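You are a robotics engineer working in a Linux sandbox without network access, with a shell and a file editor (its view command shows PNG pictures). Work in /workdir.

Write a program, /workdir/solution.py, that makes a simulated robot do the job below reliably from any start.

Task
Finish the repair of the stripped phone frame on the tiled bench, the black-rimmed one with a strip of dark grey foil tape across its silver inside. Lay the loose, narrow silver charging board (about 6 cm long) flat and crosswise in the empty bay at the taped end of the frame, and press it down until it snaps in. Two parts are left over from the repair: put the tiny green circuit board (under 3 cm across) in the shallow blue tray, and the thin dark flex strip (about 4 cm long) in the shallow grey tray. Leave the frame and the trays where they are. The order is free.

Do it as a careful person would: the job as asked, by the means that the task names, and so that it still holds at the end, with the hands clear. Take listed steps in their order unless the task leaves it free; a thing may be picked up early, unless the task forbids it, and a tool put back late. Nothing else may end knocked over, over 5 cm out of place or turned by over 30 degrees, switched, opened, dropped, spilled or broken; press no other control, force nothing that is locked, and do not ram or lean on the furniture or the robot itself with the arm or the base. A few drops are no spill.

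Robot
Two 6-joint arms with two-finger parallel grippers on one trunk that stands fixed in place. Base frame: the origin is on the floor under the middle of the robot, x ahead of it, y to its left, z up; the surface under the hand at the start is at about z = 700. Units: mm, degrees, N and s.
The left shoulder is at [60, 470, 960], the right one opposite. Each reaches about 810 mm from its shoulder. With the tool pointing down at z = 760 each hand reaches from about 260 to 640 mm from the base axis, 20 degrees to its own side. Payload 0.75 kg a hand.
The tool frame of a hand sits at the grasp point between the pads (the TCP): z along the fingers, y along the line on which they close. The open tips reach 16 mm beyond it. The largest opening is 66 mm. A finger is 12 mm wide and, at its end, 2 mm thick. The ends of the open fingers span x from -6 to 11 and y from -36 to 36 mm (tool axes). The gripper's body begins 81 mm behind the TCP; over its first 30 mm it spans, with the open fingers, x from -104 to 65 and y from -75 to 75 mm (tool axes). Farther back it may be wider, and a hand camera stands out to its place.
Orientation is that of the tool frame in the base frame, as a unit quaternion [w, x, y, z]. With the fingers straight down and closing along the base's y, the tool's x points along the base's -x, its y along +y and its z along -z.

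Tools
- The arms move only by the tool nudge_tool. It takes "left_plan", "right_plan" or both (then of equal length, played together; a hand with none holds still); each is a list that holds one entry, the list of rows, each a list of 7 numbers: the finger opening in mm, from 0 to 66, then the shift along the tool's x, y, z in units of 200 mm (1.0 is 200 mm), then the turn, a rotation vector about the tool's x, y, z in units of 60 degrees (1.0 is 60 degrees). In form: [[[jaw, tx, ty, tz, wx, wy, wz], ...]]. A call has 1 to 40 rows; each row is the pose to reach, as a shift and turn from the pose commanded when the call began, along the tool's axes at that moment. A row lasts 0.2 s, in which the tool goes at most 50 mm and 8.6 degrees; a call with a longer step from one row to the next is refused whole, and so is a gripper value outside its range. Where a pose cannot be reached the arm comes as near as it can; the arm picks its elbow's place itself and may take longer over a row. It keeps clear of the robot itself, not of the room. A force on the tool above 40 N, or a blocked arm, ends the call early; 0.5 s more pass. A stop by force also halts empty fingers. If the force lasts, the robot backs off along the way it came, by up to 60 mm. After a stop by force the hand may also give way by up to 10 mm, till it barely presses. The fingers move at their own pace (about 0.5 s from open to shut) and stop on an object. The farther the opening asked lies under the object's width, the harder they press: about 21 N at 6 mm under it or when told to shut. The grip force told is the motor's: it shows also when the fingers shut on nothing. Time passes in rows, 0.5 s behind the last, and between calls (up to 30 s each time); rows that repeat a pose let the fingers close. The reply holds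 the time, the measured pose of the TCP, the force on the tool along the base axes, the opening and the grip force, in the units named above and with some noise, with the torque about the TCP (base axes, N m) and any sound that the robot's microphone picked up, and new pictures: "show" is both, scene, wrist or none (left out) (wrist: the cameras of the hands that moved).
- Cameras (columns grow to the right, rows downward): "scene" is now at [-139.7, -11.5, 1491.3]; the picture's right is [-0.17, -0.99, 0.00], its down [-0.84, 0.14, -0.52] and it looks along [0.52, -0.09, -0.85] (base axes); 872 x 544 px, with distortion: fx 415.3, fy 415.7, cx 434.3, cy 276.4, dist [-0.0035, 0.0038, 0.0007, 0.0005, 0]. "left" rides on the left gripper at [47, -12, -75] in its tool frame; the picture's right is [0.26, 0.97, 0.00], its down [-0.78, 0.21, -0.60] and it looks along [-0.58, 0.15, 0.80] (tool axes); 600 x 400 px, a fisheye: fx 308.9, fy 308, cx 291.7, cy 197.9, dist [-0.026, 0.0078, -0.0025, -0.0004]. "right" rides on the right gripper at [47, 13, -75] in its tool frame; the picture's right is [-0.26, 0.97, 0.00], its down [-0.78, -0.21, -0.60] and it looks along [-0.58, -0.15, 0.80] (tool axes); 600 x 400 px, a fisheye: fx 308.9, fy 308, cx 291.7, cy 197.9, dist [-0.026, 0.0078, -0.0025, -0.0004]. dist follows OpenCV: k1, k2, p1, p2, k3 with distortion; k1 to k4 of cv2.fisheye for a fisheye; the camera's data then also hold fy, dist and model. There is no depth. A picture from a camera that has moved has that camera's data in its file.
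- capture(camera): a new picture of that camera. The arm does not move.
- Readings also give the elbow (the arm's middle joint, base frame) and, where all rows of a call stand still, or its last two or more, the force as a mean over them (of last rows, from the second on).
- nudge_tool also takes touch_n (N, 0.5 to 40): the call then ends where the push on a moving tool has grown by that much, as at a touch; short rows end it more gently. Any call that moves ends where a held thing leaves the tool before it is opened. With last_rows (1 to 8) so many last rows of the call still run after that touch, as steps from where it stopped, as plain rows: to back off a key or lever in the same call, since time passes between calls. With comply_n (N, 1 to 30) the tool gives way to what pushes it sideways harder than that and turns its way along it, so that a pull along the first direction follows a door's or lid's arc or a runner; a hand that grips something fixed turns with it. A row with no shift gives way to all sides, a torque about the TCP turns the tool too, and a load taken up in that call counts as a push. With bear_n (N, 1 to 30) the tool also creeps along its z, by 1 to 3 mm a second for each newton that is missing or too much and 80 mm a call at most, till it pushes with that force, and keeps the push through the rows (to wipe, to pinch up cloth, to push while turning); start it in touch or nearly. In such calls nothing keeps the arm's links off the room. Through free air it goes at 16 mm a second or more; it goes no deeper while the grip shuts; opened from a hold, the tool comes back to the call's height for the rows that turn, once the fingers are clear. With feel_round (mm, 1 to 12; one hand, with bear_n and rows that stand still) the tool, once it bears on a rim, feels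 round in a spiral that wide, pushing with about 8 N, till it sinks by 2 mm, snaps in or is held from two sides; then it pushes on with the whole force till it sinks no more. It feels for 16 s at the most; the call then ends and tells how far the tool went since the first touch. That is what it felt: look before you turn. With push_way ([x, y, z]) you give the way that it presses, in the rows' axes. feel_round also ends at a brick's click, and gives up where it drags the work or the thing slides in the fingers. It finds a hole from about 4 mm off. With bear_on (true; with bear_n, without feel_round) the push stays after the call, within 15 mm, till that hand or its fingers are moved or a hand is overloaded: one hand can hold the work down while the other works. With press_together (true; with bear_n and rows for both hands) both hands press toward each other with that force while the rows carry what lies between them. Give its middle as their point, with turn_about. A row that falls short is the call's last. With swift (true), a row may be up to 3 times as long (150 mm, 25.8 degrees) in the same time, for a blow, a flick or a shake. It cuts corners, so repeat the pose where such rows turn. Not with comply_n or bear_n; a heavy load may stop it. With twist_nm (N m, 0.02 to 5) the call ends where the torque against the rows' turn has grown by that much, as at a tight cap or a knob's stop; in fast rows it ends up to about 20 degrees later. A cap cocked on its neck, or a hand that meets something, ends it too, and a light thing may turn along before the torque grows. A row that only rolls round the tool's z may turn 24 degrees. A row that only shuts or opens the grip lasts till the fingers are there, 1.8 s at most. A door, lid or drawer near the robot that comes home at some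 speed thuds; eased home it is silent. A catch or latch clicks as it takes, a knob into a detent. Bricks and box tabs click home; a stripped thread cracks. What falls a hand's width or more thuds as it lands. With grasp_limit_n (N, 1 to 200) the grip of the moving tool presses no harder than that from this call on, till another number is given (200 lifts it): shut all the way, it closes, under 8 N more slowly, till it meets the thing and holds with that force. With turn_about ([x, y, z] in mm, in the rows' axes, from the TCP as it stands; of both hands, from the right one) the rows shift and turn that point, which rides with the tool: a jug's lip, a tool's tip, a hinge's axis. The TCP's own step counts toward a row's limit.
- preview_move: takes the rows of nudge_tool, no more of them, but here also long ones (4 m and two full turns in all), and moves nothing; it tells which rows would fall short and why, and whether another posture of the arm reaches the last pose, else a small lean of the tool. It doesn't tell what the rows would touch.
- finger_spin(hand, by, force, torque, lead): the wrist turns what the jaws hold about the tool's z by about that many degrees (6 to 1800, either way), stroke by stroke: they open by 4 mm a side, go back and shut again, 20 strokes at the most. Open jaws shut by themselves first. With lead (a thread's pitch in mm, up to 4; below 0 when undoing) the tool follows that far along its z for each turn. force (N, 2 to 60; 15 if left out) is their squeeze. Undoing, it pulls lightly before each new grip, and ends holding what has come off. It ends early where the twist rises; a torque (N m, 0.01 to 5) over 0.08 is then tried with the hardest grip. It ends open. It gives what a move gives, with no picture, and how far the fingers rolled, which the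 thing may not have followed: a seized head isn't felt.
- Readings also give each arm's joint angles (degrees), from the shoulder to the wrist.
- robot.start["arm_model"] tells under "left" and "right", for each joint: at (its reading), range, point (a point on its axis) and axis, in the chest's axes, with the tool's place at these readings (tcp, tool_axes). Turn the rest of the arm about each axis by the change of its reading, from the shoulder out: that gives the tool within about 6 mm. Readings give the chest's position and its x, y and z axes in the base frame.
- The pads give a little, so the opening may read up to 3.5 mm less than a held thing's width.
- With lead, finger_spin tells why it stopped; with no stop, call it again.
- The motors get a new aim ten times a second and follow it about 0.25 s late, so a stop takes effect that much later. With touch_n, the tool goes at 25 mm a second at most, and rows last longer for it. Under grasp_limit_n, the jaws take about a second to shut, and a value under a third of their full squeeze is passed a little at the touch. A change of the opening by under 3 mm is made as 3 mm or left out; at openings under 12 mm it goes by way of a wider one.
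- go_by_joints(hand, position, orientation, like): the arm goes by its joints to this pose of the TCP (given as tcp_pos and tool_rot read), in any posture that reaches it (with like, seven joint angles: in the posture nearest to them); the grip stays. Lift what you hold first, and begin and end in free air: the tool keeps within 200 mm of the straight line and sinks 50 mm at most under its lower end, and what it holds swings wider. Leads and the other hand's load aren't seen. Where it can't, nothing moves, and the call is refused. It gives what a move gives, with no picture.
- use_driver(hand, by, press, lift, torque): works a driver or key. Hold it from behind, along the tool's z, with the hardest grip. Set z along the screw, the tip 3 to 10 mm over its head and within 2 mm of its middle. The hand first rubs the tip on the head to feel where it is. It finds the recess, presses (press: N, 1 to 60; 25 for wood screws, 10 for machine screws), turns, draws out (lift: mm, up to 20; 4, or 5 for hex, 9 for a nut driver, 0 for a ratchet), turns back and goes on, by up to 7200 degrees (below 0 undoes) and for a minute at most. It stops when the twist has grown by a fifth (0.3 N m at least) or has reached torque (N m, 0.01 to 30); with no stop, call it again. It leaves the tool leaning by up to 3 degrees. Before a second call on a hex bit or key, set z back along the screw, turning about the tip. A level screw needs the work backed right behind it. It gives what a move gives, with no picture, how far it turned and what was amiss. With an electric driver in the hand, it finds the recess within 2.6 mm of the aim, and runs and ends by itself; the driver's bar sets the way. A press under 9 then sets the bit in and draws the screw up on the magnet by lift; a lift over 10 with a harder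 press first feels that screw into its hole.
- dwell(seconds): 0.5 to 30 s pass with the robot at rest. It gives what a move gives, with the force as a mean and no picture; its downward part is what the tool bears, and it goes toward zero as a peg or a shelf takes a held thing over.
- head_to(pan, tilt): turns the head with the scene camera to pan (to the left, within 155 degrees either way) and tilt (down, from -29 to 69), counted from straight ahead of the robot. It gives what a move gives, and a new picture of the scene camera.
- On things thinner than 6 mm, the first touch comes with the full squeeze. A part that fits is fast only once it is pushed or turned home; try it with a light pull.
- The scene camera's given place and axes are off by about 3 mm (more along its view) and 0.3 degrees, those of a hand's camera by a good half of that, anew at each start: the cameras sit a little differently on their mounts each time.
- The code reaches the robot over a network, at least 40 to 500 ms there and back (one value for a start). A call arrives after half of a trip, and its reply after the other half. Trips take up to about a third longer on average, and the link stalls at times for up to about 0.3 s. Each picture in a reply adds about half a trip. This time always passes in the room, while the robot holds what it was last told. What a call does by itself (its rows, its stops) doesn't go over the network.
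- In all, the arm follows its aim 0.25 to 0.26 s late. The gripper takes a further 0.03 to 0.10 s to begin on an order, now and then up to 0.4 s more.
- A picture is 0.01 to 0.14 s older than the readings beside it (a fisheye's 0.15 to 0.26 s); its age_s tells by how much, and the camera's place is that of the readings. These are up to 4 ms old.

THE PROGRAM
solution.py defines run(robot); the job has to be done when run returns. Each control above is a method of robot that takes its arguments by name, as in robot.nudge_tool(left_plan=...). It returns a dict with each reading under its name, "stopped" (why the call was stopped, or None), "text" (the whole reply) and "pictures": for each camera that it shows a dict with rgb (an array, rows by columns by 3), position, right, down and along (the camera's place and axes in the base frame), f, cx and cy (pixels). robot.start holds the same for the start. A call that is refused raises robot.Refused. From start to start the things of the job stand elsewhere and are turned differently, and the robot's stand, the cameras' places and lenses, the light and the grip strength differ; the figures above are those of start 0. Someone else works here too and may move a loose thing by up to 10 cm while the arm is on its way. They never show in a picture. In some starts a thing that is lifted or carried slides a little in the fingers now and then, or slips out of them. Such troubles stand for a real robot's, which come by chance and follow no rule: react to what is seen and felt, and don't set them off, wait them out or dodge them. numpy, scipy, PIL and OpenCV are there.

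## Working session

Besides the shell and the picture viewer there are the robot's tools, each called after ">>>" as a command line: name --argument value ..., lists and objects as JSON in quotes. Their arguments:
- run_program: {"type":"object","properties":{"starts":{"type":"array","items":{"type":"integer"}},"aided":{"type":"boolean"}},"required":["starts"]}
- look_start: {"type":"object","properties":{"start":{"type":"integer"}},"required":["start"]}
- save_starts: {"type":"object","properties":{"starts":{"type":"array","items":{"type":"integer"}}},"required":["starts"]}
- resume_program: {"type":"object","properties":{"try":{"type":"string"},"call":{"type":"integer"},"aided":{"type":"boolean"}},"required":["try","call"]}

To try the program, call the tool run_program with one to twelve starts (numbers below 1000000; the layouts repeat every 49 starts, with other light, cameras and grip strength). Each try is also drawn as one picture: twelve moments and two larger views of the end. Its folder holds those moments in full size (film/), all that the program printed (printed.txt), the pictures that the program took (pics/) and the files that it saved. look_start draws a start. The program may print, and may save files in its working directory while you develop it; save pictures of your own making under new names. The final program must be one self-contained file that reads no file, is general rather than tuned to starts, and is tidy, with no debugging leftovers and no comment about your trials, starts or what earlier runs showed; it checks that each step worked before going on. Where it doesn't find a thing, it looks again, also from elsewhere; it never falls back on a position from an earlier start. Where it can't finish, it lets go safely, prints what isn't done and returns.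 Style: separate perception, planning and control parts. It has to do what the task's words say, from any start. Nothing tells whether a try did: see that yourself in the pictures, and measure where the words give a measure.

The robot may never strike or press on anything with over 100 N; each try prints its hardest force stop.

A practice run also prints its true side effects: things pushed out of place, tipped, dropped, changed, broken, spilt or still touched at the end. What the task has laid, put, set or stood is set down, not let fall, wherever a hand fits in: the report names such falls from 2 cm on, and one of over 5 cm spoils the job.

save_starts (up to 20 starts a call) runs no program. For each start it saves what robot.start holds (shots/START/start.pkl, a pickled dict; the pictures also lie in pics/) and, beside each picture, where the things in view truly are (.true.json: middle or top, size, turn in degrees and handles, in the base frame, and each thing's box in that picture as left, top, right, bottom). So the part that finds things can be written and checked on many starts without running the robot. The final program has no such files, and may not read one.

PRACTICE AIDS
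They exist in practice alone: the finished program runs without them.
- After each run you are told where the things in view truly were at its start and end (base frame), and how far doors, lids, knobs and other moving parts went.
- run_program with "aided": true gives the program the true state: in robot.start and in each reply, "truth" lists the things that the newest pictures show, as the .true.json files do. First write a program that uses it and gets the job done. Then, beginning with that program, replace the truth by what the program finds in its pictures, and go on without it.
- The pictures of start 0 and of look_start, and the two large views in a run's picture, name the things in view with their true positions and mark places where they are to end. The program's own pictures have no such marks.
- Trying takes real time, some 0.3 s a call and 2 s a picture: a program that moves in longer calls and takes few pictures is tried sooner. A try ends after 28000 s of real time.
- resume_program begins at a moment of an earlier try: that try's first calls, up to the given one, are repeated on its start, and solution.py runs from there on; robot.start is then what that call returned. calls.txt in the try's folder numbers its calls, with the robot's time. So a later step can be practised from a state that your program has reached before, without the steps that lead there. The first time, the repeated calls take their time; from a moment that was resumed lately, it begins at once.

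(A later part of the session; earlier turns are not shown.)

```bash
cd /workdir; cat src/g_job.py
```

```text
# ------------------------------------------------------------------ the job

SIDES = {"left": 1, "right": -1}
ATTEMPTS = 12  # at each of the three parts
SHOVES = 14    # to get a thin part over the bench's edge
SEATED = 0.9   # the most by which an end of the charging board may be felt to stand over its seat
FLAT = 1.2     # the most by which its middle may be seen to


class Job:
    """The steps of the repair, each checked by what the cameras and the fingers tell."""

    def __init__(self, robot):
        self.robot, self.world = robot, World()
        self.arms = {side: Arm(robot, side) for side in SIDES}
        self.chains = {side: arm.chain for side, arm in self.arms.items()}
        self.carried = None   # the hold on the part in hand, and a safe place to lay it down
        for arm in self.arms.values():
            arm.engage()

    # ---- getting about

    def travel(self, arm, tip, rot):
        """Go to a pose over whatever lies between, and no higher than need be with a part in hand."""
        points, pace, ignore = hand_points(max(arm.jaw, arm.gap)), 20.0, ()
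        height = 14 if np.linalg.norm(tip - arm.tip) < 80 else 70
        if self.carried and self.carried[0].side == arm.side:
            hold, source = self.carried
            at, facing = hold.pose(source)
            load = (source.shape.corners() @ yawed(source.yaw).T + source.origin - at) @ facing
            points, height, pace, ignore = np.vstack([points, load]), min(height, 22), 10.0, (source.shape.thing,)
        for corner, facing in plan_travel(self.world, arm.chain, arm.joints, tip, rot, height, points, ignore):
            if not arm.is_at(corner, facing, 4.0, 4.0):
                arm.move(corner, facing, pace if np.linalg.norm(corner - arm.tip) > 40 else 7.0)

    def hover(self, arm, tip, rot):
        """Go to a pose, open the fingers as wide as there is room for, and take a picture."""
        rooms = {jaw: self.world.room(tip + hand_points(jaw) @ rot.T) for jaw in (WIDE, 45.0, 30.0, 15.0)}
        jaw = next(jaw for jaw, room in rooms.items() if room >= min(9.0, rooms[15.0]))
        arm.jaw = min(arm.jaw, jaw)
        self.travel(arm, tip, rot)
        arm.jaw = jaw
        return arm.look()

    def park(self, arm):
        """Take a hand out of the other one's way and out of the head camera's view."""
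        spot = np.array([380.0, SIDES[arm.side] * 260.0, BENCH_Z + 340])
        if np.linalg.norm(arm.tip - spot) > 30:
            if arm.tip[2] < BENCH_Z + 160:
                arm.move(np.r_[arm.tip[:2], BENCH_Z + 170], arm.rot, 20.0)
            arm.move(spot, hand_rotation(0), 30.0)

    def take_turn(self, side):
        for other in self.arms.values():
            if other.side != side:
                self.park(other)
        return self.arms[side]

    # ---- finding things

    def overview(self, pan=0.0):
        """Look over the bench with the head camera; give each thing's likely places."""
        for arm in self.arms.values():
            self.park(arm)
        picture = Picture(self.robot.head_to(pan=pan, tilt=54.0)["pictures"]["scene"])
        self.world.cans = find_cans(picture) or self.world.cans
        likely = survey(picture)
        for shape, places in likely.items():
            if places and (shape in LARGE or shape not in self.world.places):
                self.world.note(places[0])
        return likely

    def locate(self, arm, picture, known, radius, ground=BENCH):
        """Where a hand's picture shows a thing near a known place, or None. It may jut over the bench's edge."""
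        def possible(place):
            turned = abs(wrap(place.yaw - known.yaw)) > 60
            return self.world.is_free(place) and not (known is self.world.places.get(FRAME) and turned)

        place = arm.eye.locate(picture, known, radius, possible, ground)
        if place is None and self.world.edge is not None and known.x < self.world.edge + 25:
            place = arm.eye.locate(picture.inside(self.world.edge), known, radius, possible, ground)
        self.see_trays(arm, picture)
        return place

    def see_trays(self, arm, picture):
        """Set right the places of the trays near a hand; the head camera tells them only roughly."""
        for tray in TRAYS:
            if tray in self.world.places and self.world.places[tray].clearance(arm.tip) < 90:
                self.world.note(locate_tray(picture, self.world.places[tray]))
                trace("tray", self.world.places[tray], terr(arm, self.world.places[tray]))

    def locate_by_frame(self, arm, picture, known, radius):
        """Where a hand's picture shows the charging board on the frame or leaning on it, or None."""
        with suppress(Lost):   # the board may hide too much of it
            self.see(arm, FRAME, 25, picture)
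        return locate_on_frame(picture, known.origin, radius)

    def see(self, arm, shape, radius, picture=None, ground=BENCH):
        """Find a thing again in the hand's picture, within radius of where it was."""
        picture, known = picture or arm.look(), self.world.places[shape]
        by_frame = shape is BOARD and self.world.frame_gap(known) < 8
        place = None if by_frame and known.z > BENCH_Z else self.locate(arm, picture, known, radius, ground)
        if place is None and by_frame:
            place = self.locate_by_frame(arm, picture, known, min(radius, 40))
        if place is None:
            raise Lost(shape)
        self.world.note(place)
        trace("saw", place, terr(arm, place))
        return place

    def hints(self, shape):
        """Where to look for a lost thing: where it was, where the head camera suggests, then everywhere."""
        if shape in self.world.places:
            yield self.world.places[shape]
        if shape is BOARD and FRAME in self.world.places and shape in self.world.places:
            yield from (Place(shape, *self.world.places[FRAME].point(x)[:2], 0.0) for x in (-60, 0, 60))
        for pan in (0.0, 20.0):
            yield from self.overview(pan)[shape][:2]
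        for y, x in product((-320, -160, 0, 160, 320), (300, 480)):
            yield Place(shape, x, y, 0.0)

    def search(self, hint, heights):
        """Look around a hint with a hand's camera: on the frame, the bench and in the trays. None if nothing shows."""
        arm, places = self.take_turn("left" if hint.y > 0 else "right"), self.world.places
        picture = self.hover(arm, *plan_view(self.world, arm.chain, hint.origin, heights))
        near = [shape for shape in LARGE
                if hint.shape.thing not in LARGE and shape in places and places[shape].clearance(hint.origin) < 60]
        floors = [(BENCH_Z + TRAY_FLOOR, tray.paint[-1][1]) for tray in near if tray in TRAYS]
        for z, ground in [(BENCH_Z, BENCH), *floors]:
            if place := self.locate(arm, picture, replace(hint, z=z), 130, ground):
                return place
        return self.locate_by_frame(arm, picture, hint, 50) if hint.shape is BOARD and FRAME in near else None

    def find(self, shape):
        """Search for a thing until a hand's camera shows it, and a small one again from close by."""
        for hint in self.hints(shape):
            place = self.search(hint, (90, 170))
            if place and shape not in LARGE:
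                place = self.search(place, (45, 90, 170))
            if place:
                self.world.note(place)
                trace("found", place, [terr(arm, place) for arm in self.arms.values()])
                return
        raise Trouble(f"the {shape.name} is nowhere to be seen")

    def find_edge(self, side):
        """Look for the bench's front edge with a hand's camera, unless it is known."""
        for y in (180.0, 260.0, 100.0):
            if self.world.edge is None:
                arm = self.take_turn(side)
                picture = self.hover(arm, np.array([285.0, SIDES[side] * y, BENCH_Z + 90]), hand_rotation(0.0, -35.0))
                limits = [self.world.places[shape].x - 40 for shape in LARGE if shape in self.world.places]
                self.world.edge = arm.eye.bench_edge(picture, 170.0, min(limits + [400.0]))
        if self.world.edge is None:
            raise Trouble("the bench's front edge is nowhere to be seen")

    # ---- taking and setting down

    def approach(self, part, goals, ignore):
        """Bring the best hand over a part; give its hold, the goal, and whether that is only a stop on the way."""
        for _ in range(4):
            planned = self.world.places[part]
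            cost, hold, goal = plan_transfer(self.world, self.chains, planned, goals, ignore)
            relay = False
            if cost > 2 * RELAY_COST:
                self.find_edge(plan_side(self.chains, planned))
                stops = relay_goals(self.world, self.chains, part, goals, ignore)
                detour = plan_transfer(self.world, self.chains, planned, stops, ignore)
                if relay := detour[0] + RELAY_COST < cost:
                    cost, hold, goal = detour
            if hold is None:
                raise Trouble(f"neither hand can take the {part.name} to its place")
            trace("PLAN", cost, relay, hold, goal)
            self.world.tried.append((hold, planned))
            arm = self.take_turn(hold.side)
            tip, rot = hold.pose(planned)
            place = self.see(arm, part, 130, self.hover(arm, tip + 40 * UP, rot))
            if is_near(place, planned, 25, 15):
                return hold, goal, relay
        raise Trouble(f"the {part.name} does not stay in its place")

    def close_in(self, part, hold):
        """From above a part, bring the open fingers down around it by sight."""
        arm = self.arms[hold.side]
        arm.jaw = hold.jaw
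        tip, rot = hold.pose(self.world.places[part])
        arm.move(tip + 6 * UP, rot, 4.0)
        for _ in range(4):
            with suppress(Lost):   # from so near the fingers may hide it
                tip, rot = hold.pose(self.see(arm, part, 6))
            if arm.is_at(tip + 5 * UP, rot, 0.9, 2.5):
                break
            arm.settle(tip + 5 * UP, rot, 0.6, 2.0)
        arm.touch_down(tip - 1.5 * UP, rot)
        trace("down", arm.tip - tip, turn_vector(arm.rot @ rot.T), arm.force)

    def holding(self):
        """Whether the fingers press on something as wide as the part. The grip may slacken for a moment."""
        hold = self.carried[0]
        arm = self.arms[hold.side]
        for _ in range(2):
            if arm.squeeze > 2.5 and max(arm.jaw + 0.3, hold.grip.width - 3.5) < arm.gap < hold.grip.width + 3:
                return True
            arm.play([arm.aim])
        return False

    def check_grip(self):
        trace("grip", (arm := self.arms[self.carried[0].side]).gap, arm.squeeze, tinfo(arm, self.carried[1].shape))
        if not self.holding():
            raise Trouble(f"the fingers do not hold the {self.carried[1].shape.name}")

    def pick(self, part, goals, ignore=()):
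        """Pinch a part with a hold that suits one of the goals; by way of a stop on the bench if need be."""
        for _ in range(3):
            hold, goal, relay = self.approach(part, goals, ignore)
            arm, (tip, rot) = self.arms[hold.side], hold.pose(self.world.places[part])
            self.see(arm, part, 12, self.hover(arm, tip + 16 * UP, rot))
            self.close_in(part, hold)
            self.carried = (hold, self.world.places[part])
            arm.pinch(hold.grip.width, 6.0 if part is BOARD else 3.0)
            self.check_grip()
            arm.rise(12.0, 3.0)
            self.check_grip()
            if not relay:
                return goal
            self.set_down(goal)
        raise Trouble(f"neither hand can take the {part.name} to its place")

    def set_down(self, goal):
        """Lay the part in hand down at goal and let go."""
        hold = self.carried[0]
        arm, (tip, rot) = self.arms[hold.side], hold.pose(goal)
        self.travel(arm, tip + 14 * UP, rot)
        self.check_grip()
        arm.touch_down(tip - 5.5 * UP, rot, 3.0)
        trace("set down", arm.tip - tip, arm.force, tinfo(arm, goal.shape))
        arm.grip(hold.grip.width + 4.0)   # opened wider down here, the fingers would drag a tray along
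        arm.rise(5.0, 2.0)
        self.world.note(goal)
        self.let_go(25.0)

    def let_go(self, rise=30.0):
        hold, self.carried = self.carried[0], None
        arm = self.arms[hold.side]
        arm.grip(hold.jaw)
        arm.rise(rise, 5.0)

    # ---- the left-over parts

    def inspect_near_edge(self, planner, part, expected):
        """See the edge and a part near it in one picture. A part that is expected there may be lost in the shade."""
        arm = self.take_turn(planner.side)
        planner.choose_lean(arm.eye.read_pose)
        picture = self.hover(arm, *planner.view(self.world.places[part]))
        for first in (True, False):
            edge = arm.eye.bench_edge(picture, self.world.edge - 22, self.world.edge + 22)
            if edge is None:
                self.world.edge = None
                raise Trouble("the bench's front edge is not where it was")
            self.world.edge = edge
            if first:
                try:
                    self.see(arm, part, 12, picture.inside(edge))
                except Lost:
                    trace("UNSEEN", tinfo(arm, part))
                    if not expected:
                        raise
        trace("EDGE", self.world.edge, "lean", planner.lean, "inside", self.world.places[part].x - self.world.edge, tinfo(arm, part))

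    def shove(self, part, shove, look):
        """Turn a part between loose fingers or drag it under shut ones; with look, see it again just before."""
        hold, goal = shove.hold, shove.goal
        arm, place = self.take_turn(hold.side), self.world.places[part]
        trace("SHOVE", hold, goal)
        if look:
            tip, rot = hold.pose(place)
            seen = self.see(arm, part, 20, self.hover(arm, tip + 14 * UP, rot))
            if seen.shape is not place.shape or not is_near(seen, place, 8, 12):
                return
            place = seen
        tip, rot = hold.pose(place)
        arm.jaw = hold.jaw if shove.gap else 0.0
        arm.move(tip + 6 * UP, rot, 4.0)
        arm.settle(tip + 5 * UP, rot, 0.7, 2.0)
        arm.touch_down(tip - 2 * UP, rot)
        trace("down", arm.tip - tip, turn_vector(arm.rot @ rot.T), arm.force)
        if shove.gap:
            arm.grip(shove.gap)
            arm.twist(shove.sweep)
            arm.grip(hold.jaw)
        else:
            start = arm.tip
            arm.slide(start + goal.origin - place.origin, rot, 4.0)
            goal = Place(place.shape, *(place.origin + arm.tip - start)[:2], place.yaw)
            trace("touch z", arm.tip[2] - tip[2])
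            arm.eye.correct(2, np.clip(tip[2] - arm.tip[2], -3.0, 3.0), 0.3)
        self.world.note(goal)
        arm.rise(14.0)
        trace("shoved", goal, terr(arm, goal))

    def work_to_edge(self, planner, part):
        """Shove a thin part, looking after each shove, till it juts squarely over the bench's edge."""
        place = self.world.places[part]
        planner.choose_lean(self.arms[planner.side].eye.read_pose)
        arm = self.take_turn(plan_side(self.chains, place))
        self.see(arm, part, 130, self.hover(arm, *planner.first_view(arm.chain, place)))
        outward, shove = False, None
        for count in range(SHOVES):
            if planner.is_near(self.world.places[part]):
                self.inspect_near_edge(planner, part, outward)
            elif count:
                self.see(arm, part, 25, self.hover(arm, arm.tip, arm.rot))
            before, place = place, self.world.places[part]
            if shove:
                planner.learn(before, shove, place)
            if place.shape not in OVERHANGS:
                raise Trouble(f"the {part.name} stands on its edge")
            shove = planner.next_step(place, count < 5)
            if shove is None:
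                return
            arm, outward = self.arms[shove.hold.side], shove.goal.x < planner.waiting_x - 10
            self.shove(part, shove, not outward and place.x > self.world.edge + 25)
        raise Trouble(f"the {part.name} does not come to lie right at the bench's edge")

    def take_at_edge(self, planner, part):
        """Pinch the end of a part that juts over the edge, and bring it back over the bench."""
        place = self.world.places[part]
        hold = planner.bite(place)
        arm, (tip, rot) = self.arms[hold.side], hold.pose(place)
        arm.jaw = hold.jaw
        for spot in (tip - out * heading(0.0) for out in (0.0, 1.5, 3.0)):
            arm.move(spot + 8 * UP, rot, 4.0)
            arm.settle(spot + 7 * UP, rot, 0.7, 1.5)
            arm.move(spot + 0.3 * UP, rot, 1.5)
            arm.settle(spot, rot, 0.9, 0.5)
            trace("BITE", arm.miss(spot, rot), arm.force, tinfo(arm, part))
            if arm.is_at(spot, rot, 2.5, 1.2):
                break
        else:
            raise Trouble("the fingers do not get down beside the bench's edge")
        self.carried = (replace(hold, grip=replace(hold.grip, z=0.0)), replace(place, x=max(planner.waiting_x, 265.0)))
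        arm.grip(hold.grip.width - 3.0)
        self.check_grip()
        arm.rise(BITE + 4.0, 2.0)
        arm.move(hold.pose(self.carried[1])[0] + (BITE + 7.0) * UP, rot, 8.0)
        self.check_grip()

    def in_tray(self, part, tray):
        return self.world.places[tray].clearance(self.world.places[part].origin) < -12

    def spot_in_tray(self, part, tray):
        """Where in a tray the part in hand is best laid down."""
        hold, source = self.carried
        goals = tray_goals(part, self.world.places[tray])
        goal = plan_goal(self.world, self.chains[hold.side], hold, source, goals, (part,))[1]
        if goal is None:
            raise Trouble(f"the {tray.name} is out of reach")
        return goal

    def sort(self, part, tray):
        """Put a left-over part in its tray."""
        if self.in_tray(part, tray):
            return
        place = self.world.places[part]
        if place.shape in OVERHANGS and place.z == BENCH_Z:
            planner = EdgePlanner(self.world, self.chains, plan_side(self.chains, self.world.places[tray]), tray)
            self.find_edge(planner.side)
            self.work_to_edge(planner, part)
            self.take_at_edge(planner, part)
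        else:
            self.pick(part, tray_goals(part, self.world.places[tray]))
        hold = self.carried[0]
        arm, (tip, rot) = self.arms[hold.side], hold.pose(self.spot_in_tray(part, tray))
        self.travel(arm, tip + 32 * UP, rot)
        self.see_trays(arm, arm.look())
        self.set_down(self.spot_in_tray(part, tray))
        self.see(arm, part, 40, self.hover(arm, arm.tip, arm.rot), tray.paint[-1][1])
        self.overview()
        if not self.in_tray(part, tray):
            raise Trouble(f"the {part.name} is not in the {tray.name}")

    # ---- the charging board

    def sight_bay(self, arm, board, radius):
        """See the board in the hand and the frame in one picture; give the place of the board's seat."""
        picture = arm.look()
        self.check_grip()
        if not board.follow(arm.eye, picture):
            raise Trouble("the charging board does not show in the hand")
        bay = bay_place(self.see(arm, FRAME, radius, picture))
        trace("over bay", bay.local(board.pose(arm.tip, arm.rot)[1]), wrap(yaw_of(board.pose(arm.tip, arm.rot)[0]) - bay.yaw), tr(arm))
        return bay

    def lay_board(self):
        """Take the charging board by its socket, set it on the catches by sight and push it in."""
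        bay = self.pick(BOARD, [(0.0, bay_place(self.world.places[FRAME]))], (FRAME,))
        hold, source = self.carried
        arm, board = self.arms[hold.side], BoardInHand(source, *hold.pose(source))
        board.follow(arm.eye, arm.look())
        self.travel(arm, *board.hand_pose(bay, 22.0))
        bay = self.sight_bay(arm, board, 110)
        for _ in range(6):
            arm.move(*board.hand_pose(bay, 11.0), 4.0)
            bay = self.sight_bay(arm, board, 10)
            arm.settle(*board.hand_pose(bay, 10.0), 1.0, 2.2)
            arm.lower(*board.hand_pose(bay, 5.5))
            bay = self.sight_bay(arm, board, 10)
            along, across, _ = np.abs(bay.local(board.pose(arm.tip, arm.rot)[1]))
            if along < 1.2 and across < 1.5:
                break
            arm.rise(6.0, 2.0)
        try:
            arm.lower(*board.hand_pose(bay, 1.5))
            arm.press(24.0)
            trace("pressed", arm.miss(*board.hand_pose(bay, 0)), arm.force, tr(arm))
        finally:
            self.world.note(bay)
            self.let_go(16.0)
        self.check_bay(arm)

    def check_bay(self, arm):
        self.see(arm, BOARD, 25, self.hover(arm, arm.tip, arm.rot))
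        if not self.in_bay():
            raise Trouble("the charging board does not lie in the bay")

    def in_bay(self, rise=np.inf):
        """Whether the charging board was last seen in the bay, no higher than rise over its seat."""
        bay, board = bay_place(self.world.places[FRAME]), self.world.places[BOARD]
        along, across, height = bay.local(board.origin)
        trace("inspect", bay.local(board.origin), wrap(board.yaw - bay.yaw))
        return abs(along) < 2.2 and abs(across) < 3.2 and height < rise and abs(wrap(board.yaw - bay.yaw)) < 7

    def snapped(self):
        """Whether the charging board has been heard to snap in, and not to pop out again."""
        return sum(arm.snaps for arm in self.arms.values()) > 0

    def touch(self, arm, tip, rot):
        """Set the shut fingertips down on a point."""
        arm.jaw = 0.0
        arm.move(tip + 9 * UP, rot, 6.0)
        arm.settle(tip + 8 * UP, rot, 0.8, 2.0)
        arm.touch_down(tip - 3 * UP, rot, 2.5)

    def press_end(self, grips, force):
        """Press one end of the charging board under its catch; tell how high it then stands over its seat."""
        hold, beside = plan_press(self.world, self.chains, bay_place(self.world.places[FRAME]), grips,
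                                  lambda side, tip, rot: self.arms[side].miss(tip, rot))
        arm = self.take_turn(hold.side)
        tip, rot = hold.pose(bay_place(self.world.places[FRAME]))
        bay = bay_place(self.see(arm, FRAME, 25, self.hover(arm, tip + 16 * UP, rot)))
        self.touch(arm, *beside.pose(bay))
        floor = arm.miss(*beside.pose(bay))[2]
        arm.rise(12.0)
        self.touch(arm, *hold.pose(bay))
        trace("on end", hold, beside.grip.x, beside.grip.y, floor, floor - arm.miss(*hold.pose(bay))[2], arm.force, tr(arm))
        arm.press(force)
        height = floor - arm.miss(*hold.pose(bay))[2]
        trace("pressed end", height, arm.miss(*hold.pose(bay))[:2], arm.force, tr(arm))
        arm.rise(14.0)
        self.check_bay(arm)
        return height

    def fit_board(self, board, frame):
        """Lay the charging board in the bay and press it home. If it neither snaps nor sinks, lay it afresh."""
        for count in range(3):
            if not self.snapped() and (count or not self.in_bay()):
                self.lay_board()
            high = BOARD_ENDS
            for force in (26.0, 32.0):
                high = [end for end in high
                        if not (self.snapped() and self.in_bay(FLAT)) and self.press_end(end, force) > SEATED]
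            if self.snapped() or not high:
                return
        raise Trouble(f"the {board.name} does not snap into the {frame.name}")

    # ---- the whole

    def recover(self):
        """Lay down what is still in hand where it came from, and get the hands off the bench."""
        if self.carried and self.holding():
            self.set_down(self.carried[1])
        elif self.carried:
            hold, source = self.carried
            self.world.note(replace(source, x=self.arms[hold.side].tip[0], y=self.arms[hold.side].tip[1]))
            self.let_go()
        for arm in self.arms.values():
            if arm.tip[2] < BENCH_Z + 12:
                arm.rise(20.0)

    def carry_out(self, step, part, home):
        """Do a step, looking afresh and trying again where it fails; give what went wrong last, if it never worked."""
        lost = None
        for _ in range(ATTEMPTS):
            try:
                self.recover()
                if lost is None:
                    self.overview()
                    lost = [shape for shape in (home, part) if shape not in self.world.places]
                while lost:
                    self.find(lost[0])
                    del lost[0]
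                step(part, home)
                return None
            except Exception as trouble:
                trace("TROUBLE", repr(trouble) if isinstance(trouble, Trouble) else __import__("traceback").format_exc())
                reason = str(trouble)
                if lost == []:
                    lost = list(dict.fromkeys([getattr(trouble, "shape", part), part]))
        return reason

    def withdraw(self):
        """Let go of anything in hand, and take both hands away from the bench."""
        for _ in range(ATTEMPTS):
            with suppress(Trouble, self.robot.Refused):
                self.recover()
                for arm in self.arms.values():
                    self.park(arm)
                return
        print("Not done: the hands are not clear of the bench.")


def work(robot):
    job = Job(robot)
    for step, part, home in ((job.fit_board, BOARD, FRAME), (job.sort, STRIP, GREY_TRAY), (job.sort, GREEN, BLUE_TRAY)):
        reason = job.carry_out(step, part, home)
        if reason is not None:
            print(f"Not done: putting the {part.name} in the {home.name} ({reason}).")
    job.withdraw()
```

```bash
cd /workdir; cat src/e_plan.py
```

```text
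@dataclass(frozen=True)
class Grip:
    """A way to pinch a thing, in its own frame: where the fingers stand, the hand's heading,
    the width and the height of what lies between them, and by how much they open wider than that."""
    x: float
    y: float
    z: float
    yaw: float
    width: float
    depth: float
    cost: float = 0.0
    flip_cost: float = 0.0
    play: float = 9.0


@dataclass(frozen=True)
class Cage:
    """A loose grip that turns a thin part on the bench: the fingers' gap, and the degrees by which the part lags."""
    grip: Grip
    gap: float
    lag: float

    def mirrored(self):
        return Cage(replace(self.grip, y=-self.grip.y, yaw=-self.grip.yaw), self.gap, self.lag)


@dataclass(frozen=True)
class Overhang:
    """How a thin part lies to be taken over the bench's edge, with its own x pointing out.

    Its origin stays inside the edge by inside, give or take slack, and its heading, which repeats after period,
    is off by skew at most. The fingers pass the edge at margin. The cages turn it to the left and to the right.
    """
    inside: float
    slack: float
    period: float
    skew: float
    margin: float
    left: Cage
    right: Cage

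    def mirrored(self):
        return replace(self, left=self.right.mirrored(), right=self.left.mirrored())


GRIPS = {STRIP: [Grip(0.0, 0.0, 0.0, -0.5, 5.8, 1.3)],
         STRIP_BACK: [Grip(0.0, 0.0, 0.0, 0.5, 5.8, 1.3)],
         STRIP_ON_EDGE: [Grip(0.0, 0.0, 1.5, 0.0, 0.8, 4.0)],
         GREEN: [Grip(5.1, -1.3, 0.0, 0.0, 22.6, 1.2), Grip(-1.1, -1.5, 0.0, 90.0, 26.9, 1.2, 0.5)],
         GREEN_BACK: [Grip(5.1, 1.3, 0.0, 0.0, 22.6, 1.2), Grip(-1.1, 1.5, 0.0, 90.0, 26.9, 1.2, 0.5)],
         BOARD: [Grip(0.0, 4.0, 1.3, 90.0, 8.2, 2.7, flip_cost=20.0, play=6.5),   # flipped, the fingers hide the frame
                 Grip(0.0, 4.0, 1.3, 0.0, 7.0, 2.7, 10.0, play=6.5)]}
STRIP_CAGE = Cage(GRIPS[STRIP][0], 10.5, 18.5)
OVERHANGS = {STRIP: Overhang(9.0, 2.5, 180.0, 10.0, 1.5, STRIP_CAGE, STRIP_CAGE),
             GREEN: Overhang(5.2, 1.5, 360.0, 8.0, 0.8, Cage(Grip(3.5, -1.3, 0.0, 0.0, 22.6, 1.2), 25.5, 13.0),
                             Cage(Grip(-1.1, -4.0, 0.0, 90.0, 26.9, 1.2), 28.8, 15.0))}
OVERHANGS.update({STRIP_BACK: OVERHANGS[STRIP].mirrored(), GREEN_BACK: OVERHANGS[GREEN].mirrored()})
BOARD_ENDS = [[Grip(24.5 * end, 0.0, 1.25, 90.0, 0.0, 2.0, flip_cost=6.0),
               Grip(22.5 * end, 0.0, 1.25, 0.0, 0.0, 2.7, 2.0)] for end in (-1, 1)]
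BAY = (-62.5, -0.1, 1.5)   # the middle of the bay's floor, in the frame's own axes
BITE = 3.0                 # how far under the bench's top the fingers reach beside its edge
FINGER_TAPER = 19.0        # degrees by which a finger's narrow side slants
TRAY_FLOOR = 2.0
MAX_STRETCH = 588.0
RELAY_COST = 5.0           # of laying a part down on the way and taking it afresh
STAND_PLACE = Place(STAND, 0.0, 0.0, 0.0)


@dataclass(frozen=True)
class Hold:
    """Which arm takes a thing by which grip, how the hand is turned to it and how far it leans."""
    side: str
    grip: Grip
    flip: float
    lean: float

    @property
    def jaw(self):
        return self.grip.width + self.grip.play

    def pose(self, place):
        """The fingertips' place and the tool's rotation when the thing lies at place."""
        grip, yaw, lean = self.grip, place.yaw + self.grip.yaw + self.flip, np.radians(self.lean)
        ahead = np.sign(lean) * max(0.0, TIP_HALF * np.cos(lean) - grip.depth / max(2 * np.tan(abs(lean)), 1e-3))
        tip = place.point(grip.x, grip.y, grip.z + tip_drop(self.lean)) + ahead * heading(yaw)
        return tip, hand_rotation(yaw, self.lean)


@dataclass(frozen=True)
class Shove:
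    """One move of a thin part on the bench: turned by sweep between fingers gap apart, or dragged under shut ones."""
    hold: Hold
    goal: Place
    gap: float = 0.0
    sweep: float = 0.0


def hand_points(jaw):
    """Points on the outside of the hand, in the tool's axes from the fingertips; the last three are its camera's."""
    fingers = [(x, side * (jaw / 2 + out), -back) for side in (1, -1)
               for back, half, thick in ((0, 5, 2), (8, 7, 6), (16, 9, 10), (24, 12, 13), (50, 22, 23), (80, 34, 33))
               for x in (-half, half) for out in (0, thick)]
    body = [(x, y, -97) for x in (-32, 25) for y in (-75, -25, 25, 75)]
    body += [(x, y, -100) for x in (-110, -70) for y in (-40, 0, 40)] + [(63, y, -90) for y in (-30, 0, 30)]
    return np.array(fingers + body, float)


class World:
    """Where things were last seen, and the room that they leave."""

    def __init__(self):
        self.places, self.cans = {}, []
        self.edge = None   # the x of the bench's front edge
        self.tried = []    # the holds that were tried, each with the place of its thing

    def note(self, place):
        self.places[place.shape.thing] = place

    def is_free(self, place):
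        """Whether a thing can lie level at a place: a small one not on the frame, nor on a tray's wall."""
        if place.shape.thing in LARGE:
            return True
        margin = {BOARD: 1.0, STRIP_ON_EDGE: 6.0}.get(place.shape, -4.0)   # a rim looks much like the strip on its edge
        gaps = [self.places[tray].clearance(place.origin) for tray in TRAYS if tray in self.places]
        off_walls = all(gap > max(2.0, margin) or gap < -8 and place.z > BENCH_Z for gap in gaps)
        return off_walls and self.frame_gap(place) > margin

    def frame_gap(self, place):
        """How far a small thing lies from the frame; negative where it overlaps it."""
        corners = place.shape.corners() @ yawed(place.yaw).T + place.origin
        points = np.linspace(corners, np.roll(corners, 2, 0), 6)
        return self.places[FRAME].clearance(points).min() if FRAME in self.places else np.inf

    def others(self, *ignore):
        return [place for place in (*self.places.values(), *self.cans) if place.shape.thing not in ignore]

    def room(self, points, ignore=()):
        """The least distance from points to anything but the bench."""
        gaps = []
        for place in (STAND_PLACE, *self.others()):
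            if place.shape.thing not in ignore:
                level = place.clearance(points)
                if place.shape in TRAYS:
                    level = np.abs(level + 6) - 6
                gaps.append(np.maximum(level, points[:, 2] - place.z - place.shape.height))
        return float(np.min(gaps, initial=1000.0))

    def strain(self, chain, hold, place, ignore):
        """What speaks against a hold at a place: a stretched arm and little room; infinite if it cannot be."""
        tip, rot = hold.pose(place)
        stretch = max(chain.stretch(tip + lift * UP, rot) for lift in (0, 40))
        if stretch > MAX_STRETCH:
            return np.inf
        room = self.room(tip + hand_points(hold.jaw + 6) @ rot.T, ignore)
        return np.inf if room < -2 else (max(0, stretch - 535) / 22) ** 2 + (max(0, 15 - room) / 5) ** 2

    def distrust(self, hold, place):
        """What speaks against a hold because one like it has been tried on a thing that still lies there."""
        return sum(7.0 * np.exp(-abs(hold.lean - other.lean) / 25) for other, there in self.tried
                   if other == replace(hold, lean=other.lean) and is_near(place, there, 12, 12))

    def slides_free(self, start, end):
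        """Whether a part can slide straight from one place to another without nearing anything."""
        way = np.linspace(start.origin, end.origin, 2 + int(distance(start, end) / 12))
        points = way[:, None] + start.shape.corners()[::2] @ yawed(start.yaw).T
        gaps = [other.clearance(points).min(1) for other in self.others(start.shape.thing)]
        return all(gap.min() >= min(10.0, gap[0] - 0.5) for gap in gaps)

    def elbow_room(self, place):
        """How far a part could turn freely at a place, in mm beyond its own radius."""
        gaps = [other.clearance(place.origin) for other in self.others(place.shape.thing)]
        return min(gaps + [place.x - self.edge]) - place.shape.radius


def cheapest_first(options):
    """Those of the options (cost, ...) that are possible at all, sorted by cost."""
    return sorted((option for option in options if option[0] < np.inf), key=lambda option: option[0])


def plan_holds(world, chains, place, grips, ignore):
    """Every hold that the arms can take on a thing at place, as (cost, hold), the cheapest first."""
    options = []
    for side, grip, flip, lean in product(chains, grips, (0.0, 180.0), range(-40, 41, 5)):
        hold = Hold(side, grip, flip, lean)
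        cost = grip.cost + grip.flip_cost * flip / 180 + (lean / 12) ** 2 + world.distrust(hold, place)
        cost += world.strain(chains[side], hold, place, ignore)
        if cost < np.inf and (spare := chains[side].spare(*hold.pose(place))) > 6:
            options.append((cost + 20 / spare, hold))
    return cheapest_first(options)


def plan_transfer(world, chains, place, goals, ignore):
    """The best way to take a thing from place to one of the goals (cost, place), as (cost, hold, goal)."""
    best, ignore = (np.inf, None, None), (place.shape.thing, *ignore)
    for cost, hold in plan_holds(world, chains, place, GRIPS[place.shape], ignore):
        if cost < best[0]:
            more, goal = plan_goal(world, chains[hold.side], hold, place, goals, ignore)
            best = min(best, (cost + more, hold, goal), key=lambda option: option[0])
    return best


def plan_goal(world, chain, hold, place, goals, ignore):
    """The cheapest of the goals for a thing that is held so and comes from place, as (cost, goal)."""
    options = [(cost + world.strain(chain, hold, goal, ignore) + abs(wrap(goal.yaw - place.yaw)) / 180, goal)
               for cost, goal in goals]
    for cost, goal in cheapest_first(options):
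        if (spare := chain.spare(*hold.pose(goal))) > 6:
            return cost + 20 / spare, goal
    return np.inf, None


def tray_goals(part, tray):
    """Places for a part well inside a tray; the middle costs least."""
    return [(np.hypot(x / 50, y / 25) ** 2, Place(part, *tray.point(x, y)[:2], yaw, tray.z + TRAY_FLOOR))
            for x, y, yaw in product((-40, 0, 40), (-15, 0, 15), range(0, 360, 30))]


def relay_goals(world, chains, part, goals, ignore):
    """Free places amid the bench from which a part can be taken on to the cheapest of the goals."""
    holds = plan_holds(world, chains, cheapest_first(goals)[0][1], GRIPS[part], (part, *ignore))[:6]
    relays = []
    for x, y in product(world.edge + np.array([70, 110, 150, 190]), range(-200, 201, 40)):
        if world.elbow_room(Place(part, x, y, 0.0)) > 20:
            for place in (Place(part, x, y, yaw) for yaw in range(0, 360, 30)):
                relays += [(cost + world.strain(chains[hold.side], hold, place, (part,)), place, hold)
                           for cost, hold in holds]
    return [(cost, place) for cost, place, hold in cheapest_first(relays)[:200]
            if chains[hold.side].spare(*hold.pose(place)) > 20]


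def bay_place(frame):
    """Where the charging board belongs: crosswise in the bay, its socket toward the frame's end."""
    x, y, z = frame.point(*BAY)
    return Place(BOARD, x, y, frame.yaw + 90.0, z)


def plan_press(world, chains, board, grips, miss):
    """The hold for pressing one end of the charging board, and the same hold on the bare bench next to it.

    miss(side, tip, rot) tells how far that hand is from a pose now.
    """
    options = []
    for cost, hold in plan_holds(world, chains, board, grips, (BOARD, FRAME)):
        way = miss(hold.side, *hold.pose(board))
        cost += np.linalg.norm(way[:3]) / 50 + np.linalg.norm(way[3:]) / 10
        for x, y in ((np.sign(hold.grip.x) * 49.0, 0.0), (hold.grip.x, 26.0), (0.0, 26.0)):
            beside = replace(hold, grip=replace(hold.grip, x=x, y=y, z=BENCH_Z - board.z))
            strain = world.strain(chains[hold.side], beside, board, (BOARD, FRAME))
            options.append((cost + np.hypot(x - hold.grip.x, y) / 30 + strain, hold, beside))
    if not cheapest_first(options):
        raise Trouble("neither hand reaches the end of the charging board")
    return cheapest_first(options)[0][1:]


def plan_travel(world, chain, joints, tip, rot, height, points, ignore):
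    """The corners of a way to a pose, crossing at the lowest height from height on that leaves room for points.

    Rather than climb over the robot's stand, the way bends away from it.
    """
    start, facing, _ = chain.forward(joints)
    for level in BENCH_Z + np.array([rise for rise in (14, 22, 35, 50, 70, 100, 145, 200) if rise >= height]):
        corners = [(np.r_[start[:2], max(start[2], level)], facing), (np.r_[tip[:2], max(tip[2], level)], rot)]
        begin = chain.posture(*corners[0])
        poses = [chain.forward(step)[:2] for step in chain.straight(joints if begin is None else begin, *corners[1])]
        bodies = [at + points @ turned.T for at, turned in poses]
        rooms = [world.room(body, ignore) for body in bodies]
        if min(rooms) > 8:
            break
        k = 1 + int(np.argmin(rooms[1:]))
        bends = np.outer(np.interp(range(len(poses)), [0, k, len(poses) - 1], [0.0, 30.0, 0.0]), heading(0.0))
        corner = poses[k][0] + bends[k], poses[k][1]
        if all(world.room(body + bend, ignore) > 8 for body, bend in zip(bodies, bends)) and chain.spare(*corner) > 6:
            return [corners[0], corner, corners[1], (tip, rot)]
    return corners + [(tip, rot)]


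def plan_view(world, chain, spot, heights):
    """A pose from which the hand's camera shows the bench around spot."""
    yaw = np.degrees(np.arctan2(*(spot - chain.shoulder)[1::-1]))
    views = product(enumerate((0.45, 0.9, 1.35, 1.8, 0.0, -0.45)), heights)
    for (_, back), height in sorted(views, key=lambda view: 35 * view[0][0] + view[1]):
        tip, rot = np.r_[spot[:2], BENCH_Z + height] - back * min(height, 90) * heading(yaw), hand_rotation(yaw)
        room = world.room(tip + hand_points(WIDE) @ rot.T)
        if room > 8 and chain.stretch(tip, rot) < 560 and chain.spare(tip, rot) > 6:
            return tip, rot
    return np.array([380.0, np.clip(spot[1], -260, 260), BENCH_Z + 200]), hand_rotation(0)


class EdgePlanner:
    """Plans, one step at a time, how a thin part is turned, slid over the bench's edge and taken there.

    Such a part shoots out of fingers that pinch it on the bench. Beside the edge they reach under it.
    """

    def __init__(self, world, chains, side, tray):
        self.world, self.chains, self.side, self.tray = world, chains, side, tray
        self.lean = -12.0
        self.extra_lag = 0.0

    def choose_lean(self, read_pose):
        """Take the least lean that keeps the hand off the robot's stand, both truly and by its readings."""
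        place, body = Place(STRIP, self.world.edge, 0.0, 180.0), hand_points(0.0)[-3:]
        for self.lean in np.arange(-12.0, -39.5, -1.0):
            pose = self.bite(place).pose(place)
            if all(STAND_PLACE.clearance(tip + body @ rot.T).min() > 0 for tip, rot in (pose, read_pose(*pose))):
                break

    @property
    def waiting_x(self):
        """Where a part waits while the hand looks at it and at the edge together."""
        return self.world.edge + 30.0 - self.lean / 2

    def is_near(self, place):
        return place.x < self.waiting_x + 15

    def first_view(self, chain, place):
        """The pose from which a hand's camera shows a part and the bench around it."""
        pose = np.array([max(place.x, 265.0), place.y, BENCH_Z + 45]), hand_rotation(0.0, -12.0)
        return pose if chain.stretch(*pose) < MAX_STRETCH else plan_view(self.world, chain, place.origin, (45, 90))

    def view(self, place):
        """The pose from which the hand's camera shows the edge and a part near it."""
        x = self.world.edge + np.clip(place.x - self.world.edge, 12.0, 22.0)
        return np.array([x, place.y, BENCH_Z + 16]), hand_rotation(0.0, self.lean)

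    def fingertip(self, place, side, yaw, lean):
        """The hold in which shut fingertips, heading yaw, bear on a part a little inward of its middle."""
        return Hold(side, Grip(3.5 * heading(place.yaw)[0], 0.0, place.shape.height, -place.yaw, 0.0, 0.0), yaw, lean)

    def bite(self, place):
        """The hold on a part that juts over the edge."""
        grip, edge = GRIPS[place.shape][0], self.world.edge
        middle = place.point(0.0, grip.y)
        x = edge - BITE * np.tan(np.radians(FINGER_TAPER - self.lean)) - OVERHANGS[place.shape].margin
        y = middle[1] + (edge - 3.0 - middle[0]) * np.tan(np.radians(place.yaw + grip.yaw))
        return Hold(self.side, Grip(*place.local([x, y, BENCH_Z - BITE]), -place.yaw, grip.width, 0.0), 0.0, self.lean)

    def stations(self, place):
        """The places at which a part can wait to be slid over the edge, with their costs."""
        chain, part, options = self.chains[self.side], place.shape.thing, []
        tray = self.world.places[self.tray]
        for y in place.y + np.arange(-300, 301, 10):
            station, brink = (Place(place.shape, x, y, 180.0) for x in (self.waiting_x, self.world.edge + 5))
            way = np.linspace(station.origin, tray.origin, 20)
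            crossed = min([other.clearance(way).min() for other in self.world.others(part, self.tray)] + [30.0])
            cost = ((30 - crossed) / 30) ** 2 + distance(station, tray) / 300 + (max(0.0, abs(y) - 270) / 30) ** 2
            cost += sum(self.world.strain(chain, self.bite(brink), at, (part, STAND)) for at in (station, brink))
            if abs(y) < 330 and self.world.elbow_room(station) > 8:
                options.append((cost, replace(station, yaw=place.yaw)))
        return cheapest_first(options)

    def reachable(self, options):
        """Of the options (cost, shove, places), the cheapest shove that keeps the joints off their limits, or None."""
        for _, shove, places in cheapest_first(options):
            if all(self.chains[shove.hold.side].spare(*shove.hold.pose(place)) > 8 for place in places):
                return shove
        return None

    def effort(self, hold, places):
        strains = (self.world.strain(self.chains[hold.side], hold, place, (place.shape.thing,)) for place in places)
        return max(strains) + 3.0 * (hold.side != self.side)

    def turning(self, place, angle):
        """How to turn a part between loose fingers, by as much of angle as one stroke allows; None if not here."""
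        if self.world.elbow_room(place) < 12:
            return None
        cage, options = OVERHANGS[place.shape].left if angle > 0 else OVERHANGS[place.shape].right, []
        strokes = {np.clip(angle, -most, most) for most in (180.0, 90.0, 45.0)}
        for side, flip, stroke in product(self.chains, (0.0, 180.0), strokes):
            hold, sweep = Hold(side, cage.grip, flip, 0.0), stroke + np.sign(angle) * (cage.lag + self.extra_lag)
            tip, rot = hold.pose(place)
            pivot = tip - rot @ TIP
            *places, goal = (Place(place.shape, *(pivot + yawed(part) @ (place.origin - pivot))[:2], place.yaw + part)
                             for part in [*np.linspace(0.0, sweep, 2 + int(abs(sweep) / 10)), stroke])
            cost = self.effort(hold, places) + abs(angle - stroke) / 10
            options.append((cost, Shove(hold, goal, cage.gap, sweep), places))
        return self.reachable(option for option in options if option[0] < 20)

    def dragging(self, place, goals):
        """How to drag a part to the best of the goals (cost, place), or to a corner on the way there."""
        def ways(start, ends):
            return cheapest_first((cost + distance(start, end) / 150, end)
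                                  for cost, end in ends if self.world.slides_free(start, end))

        ends = ways(place, goals)
        if not ends:
            corners = [replace(place, x=place.x + x, y=place.y + y) for x, y in product(range(-160, 161, 32), repeat=2)]
            onward = [(ways(corner, goals[:12]), corner) for corner in corners if self.world.elbow_room(corner) > 8]
            ends = ways(place, [(rest[0][0] if rest else 10 + corner.x / 50, corner) for rest, corner in onward])
        for _, end in ends[:6]:
            places = [Place(place.shape, *at[:2], place.yaw) for at in np.linspace(place.origin, end.origin, 5)]
            options = []
            for side, yaw, lean in product(self.chains, range(-180, 180, 30), (-12, -24, -33, 12, 24, 33)):
                hold = self.fingertip(place, side, yaw, lean)
                cost = self.effort(hold, places) + abs(yaw) / 60 + (lean / 16) ** 2 + (lean > 0)
                options.append((cost, Shove(hold, end), places))
            if step := self.reachable(options):
                return step
        raise Trouble(f"the {place.shape.name} cannot be slid clear")

    def turning_spots(self, place, angle):
        """Some places near a part at which it can be turned, with their costs."""
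        xs = max(305.0, self.world.edge + 55) + np.array([0, 30, 60])
        spots = [replace(place, x=x, y=y) for x, y in product(xs, range(-320, 321, 30))]
        spots = cheapest_first((distance(place, spot) / 150 + max(0.0, 50 - self.world.elbow_room(spot)) / 20, spot)
                               for spot in spots if distance(place, spot) > 12 and self.world.elbow_room(spot) > 20)
        return [(cost, spot) for cost, spot in spots[:12] if self.turning(spot, angle)]

    def learn(self, before, shove, after):
        """Sweep farther from now on if a part has lagged so much behind the fingers that it hardly turned."""
        stroke = wrap(shove.goal.yaw - before.yaw)
        short = np.sign(stroke) * wrap(shove.goal.yaw - after.yaw, 180.0)
        if shove.gap and (max(4.0, 0.45 * abs(stroke)) < short < 25 or short < -4):
            self.extra_lag = np.clip(self.extra_lag + short, 0.0, 25.0)

    def next_step(self, place, fussy):
        """The next shove, or None once the part is ready to be taken.

        While fussy, a part that can be turned where it lies is set squarer than it has to be.
        """
        overhang = OVERHANGS[place.shape]
        skew = wrap(180.0 - place.yaw, overhang.period)
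        if abs(skew) > overhang.skew * (0.5 if fussy and not self.is_near(place) else 1.0):
            step = self.turning(place, skew)
            if step or abs(skew) > overhang.skew:
                return step or self.dragging(place, self.turning_spots(place, skew))
        stations = self.stations(place)
        if not stations:
            raise Trouble("there is no room at the bench's edge")
        in_line = any(abs(station.y - place.y) < 1 for cost, station in stations if cost < stations[0][0] + 3)
        if not (in_line and self.is_near(place)):
            return self.dragging(place, stations)
        excess = place.x - self.world.edge - overhang.inside
        if abs(excess) < overhang.slack:
            return None
        goal = replace(place, x=place.x - excess + 8.0 * (excess > 15))   # from afar, look again before the last bit
        return Shove(self.fingertip(place, self.side, 0.0, self.lean), goal)


def plan_side(chains, place):
    """The arm that is nearer to a place."""
    return min(chains, key=lambda side: np.linalg.norm(chains[side].shoulder - place.origin))
```

```bash
cd /workdir; cat dev/say.sh; ls runs | grep -E 'start(21|70|119)$'; ls runs/054_start119 | head; cat dev/dbg.py | head -70
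```

```text
#!/bin/sh
# say.sh RUN_START [grep -v pattern]
d=$(python3 -c "import glob;a='$1'.split('_');print(sorted(glob.glob(f'/workdir/runs/{int(a[0]):03d}_'+(f'start{a[1]}' if len(a)>1 else '*')))[0])")
grep -Ev "${2:-survey|likeness|\] move|locate|settled|creep|\] edge|\] down|merit}" $d/say.txt | sed -e 's/np.float64(\([^)]*\))/\1/g' -e 's/\([0-9]\.[0-9]\)[0-9]\{3,\}/\1/g' -e "s/Hold(side='\(.\)[a-z]*', grip=Grip(x=[^,]*, y=[^,]*, z=[^,]*, yaw=\([^,]*\), width=\([^,]*\),[^)]*)/\1 g\2 w\3/" -e 's/  */ /g' | cut -c1-170
043_start21
054_start119
calls.txt
film
film.png
log.pkl
pics
printed.txt
say.txt
solution.py
import pickle as _pk
np.set_printoptions(precision=2, suppress=True, linewidth=200)
LOG=[]
def trace(*a):
    a=[round(float(x),2) if isinstance(x,(float,np.floating)) else (f'{x.shape.name}({x.x:.1f},{x.y:.1f},{x.yaw:.1f})' if isinstance(x,Place) else x) for x in a]
    print(f'[{len(LOG)}]',*a,file=open('say.txt','a'))
def truth(r,name):
    for t in r.get('truth',[]):
        if t['name']==name: return t
class Spy:
    def __init__(s,robot): s._r=robot; s.start=robot.start; s.Refused=robot.Refused; LOG.append(('start',None,robot.start))
    def __getattr__(s,n):
        f=getattr(s._r,n)
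        def g(**kw):
            r=f(**kw); LOG.append((n,kw,r))
            if r.get('stopped'): trace('STOPPED',r['stopped'])
            extra=[l for l in r.get('text','').split('\n') if 'sound' in l or 'click' in l or 'heard' in l]
            if extra: trace('SOUND',extra)
            return r
        return g
def dump(): _pk.dump(LOG,open('log.pkl','wb'))
def tr(A):
    t=truth(A.reply,'charging board'); f=truth(A.reply,'stripped phone frame')
    c=[(x['name'][:4],x['now']) for x in A.reply.get('truth',[]) if 'catch' in x['name']]
    if not(t and f): return c
    d=(np.array(t['centre'])-f['centre'])@yawed(f['yaw'])
    return f"T {d[0]+62.5:.1f} {d[1]:.1f} z{t['foot_top_z']} yaw{wrap(t['yaw']-f['yaw'],180)} tilt{t['tilt']} {c}"
TNAME={STRIP:'black flex strip',GREEN:'small circuit board',BOARD:'charging board',FRAME:'stripped phone frame',BLUE_TRAY:'blue board tray',GREY_TRAY:'grey scrap tray'}
YO={STRIP:-22,GREEN:-6,BOARD:90}
def tinfo(A,shape):
    t=truth(A.reply,TNAME[shape.thing])
    return '' if not t else f"T({t['centre'][0]},{t['centre'][1]},{t['centre'][2]},y{wrap(t['yaw']+YO.get(shape.thing,0)):.0f},t{t['tilt']})"
def terr(A,p):
    t=truth(A.reply,TNAME[p.shape.thing])
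    if not t: return ''
    return f"err({p.x-t['centre'][0]:.1f},{p.y-t['centre'][1]:.1f},{wrap(p.yaw-t['yaw']-YO.get(p.shape.thing,0)):.0f})"+('' if p.shape is p.shape.thing else ' VARIANT')
```

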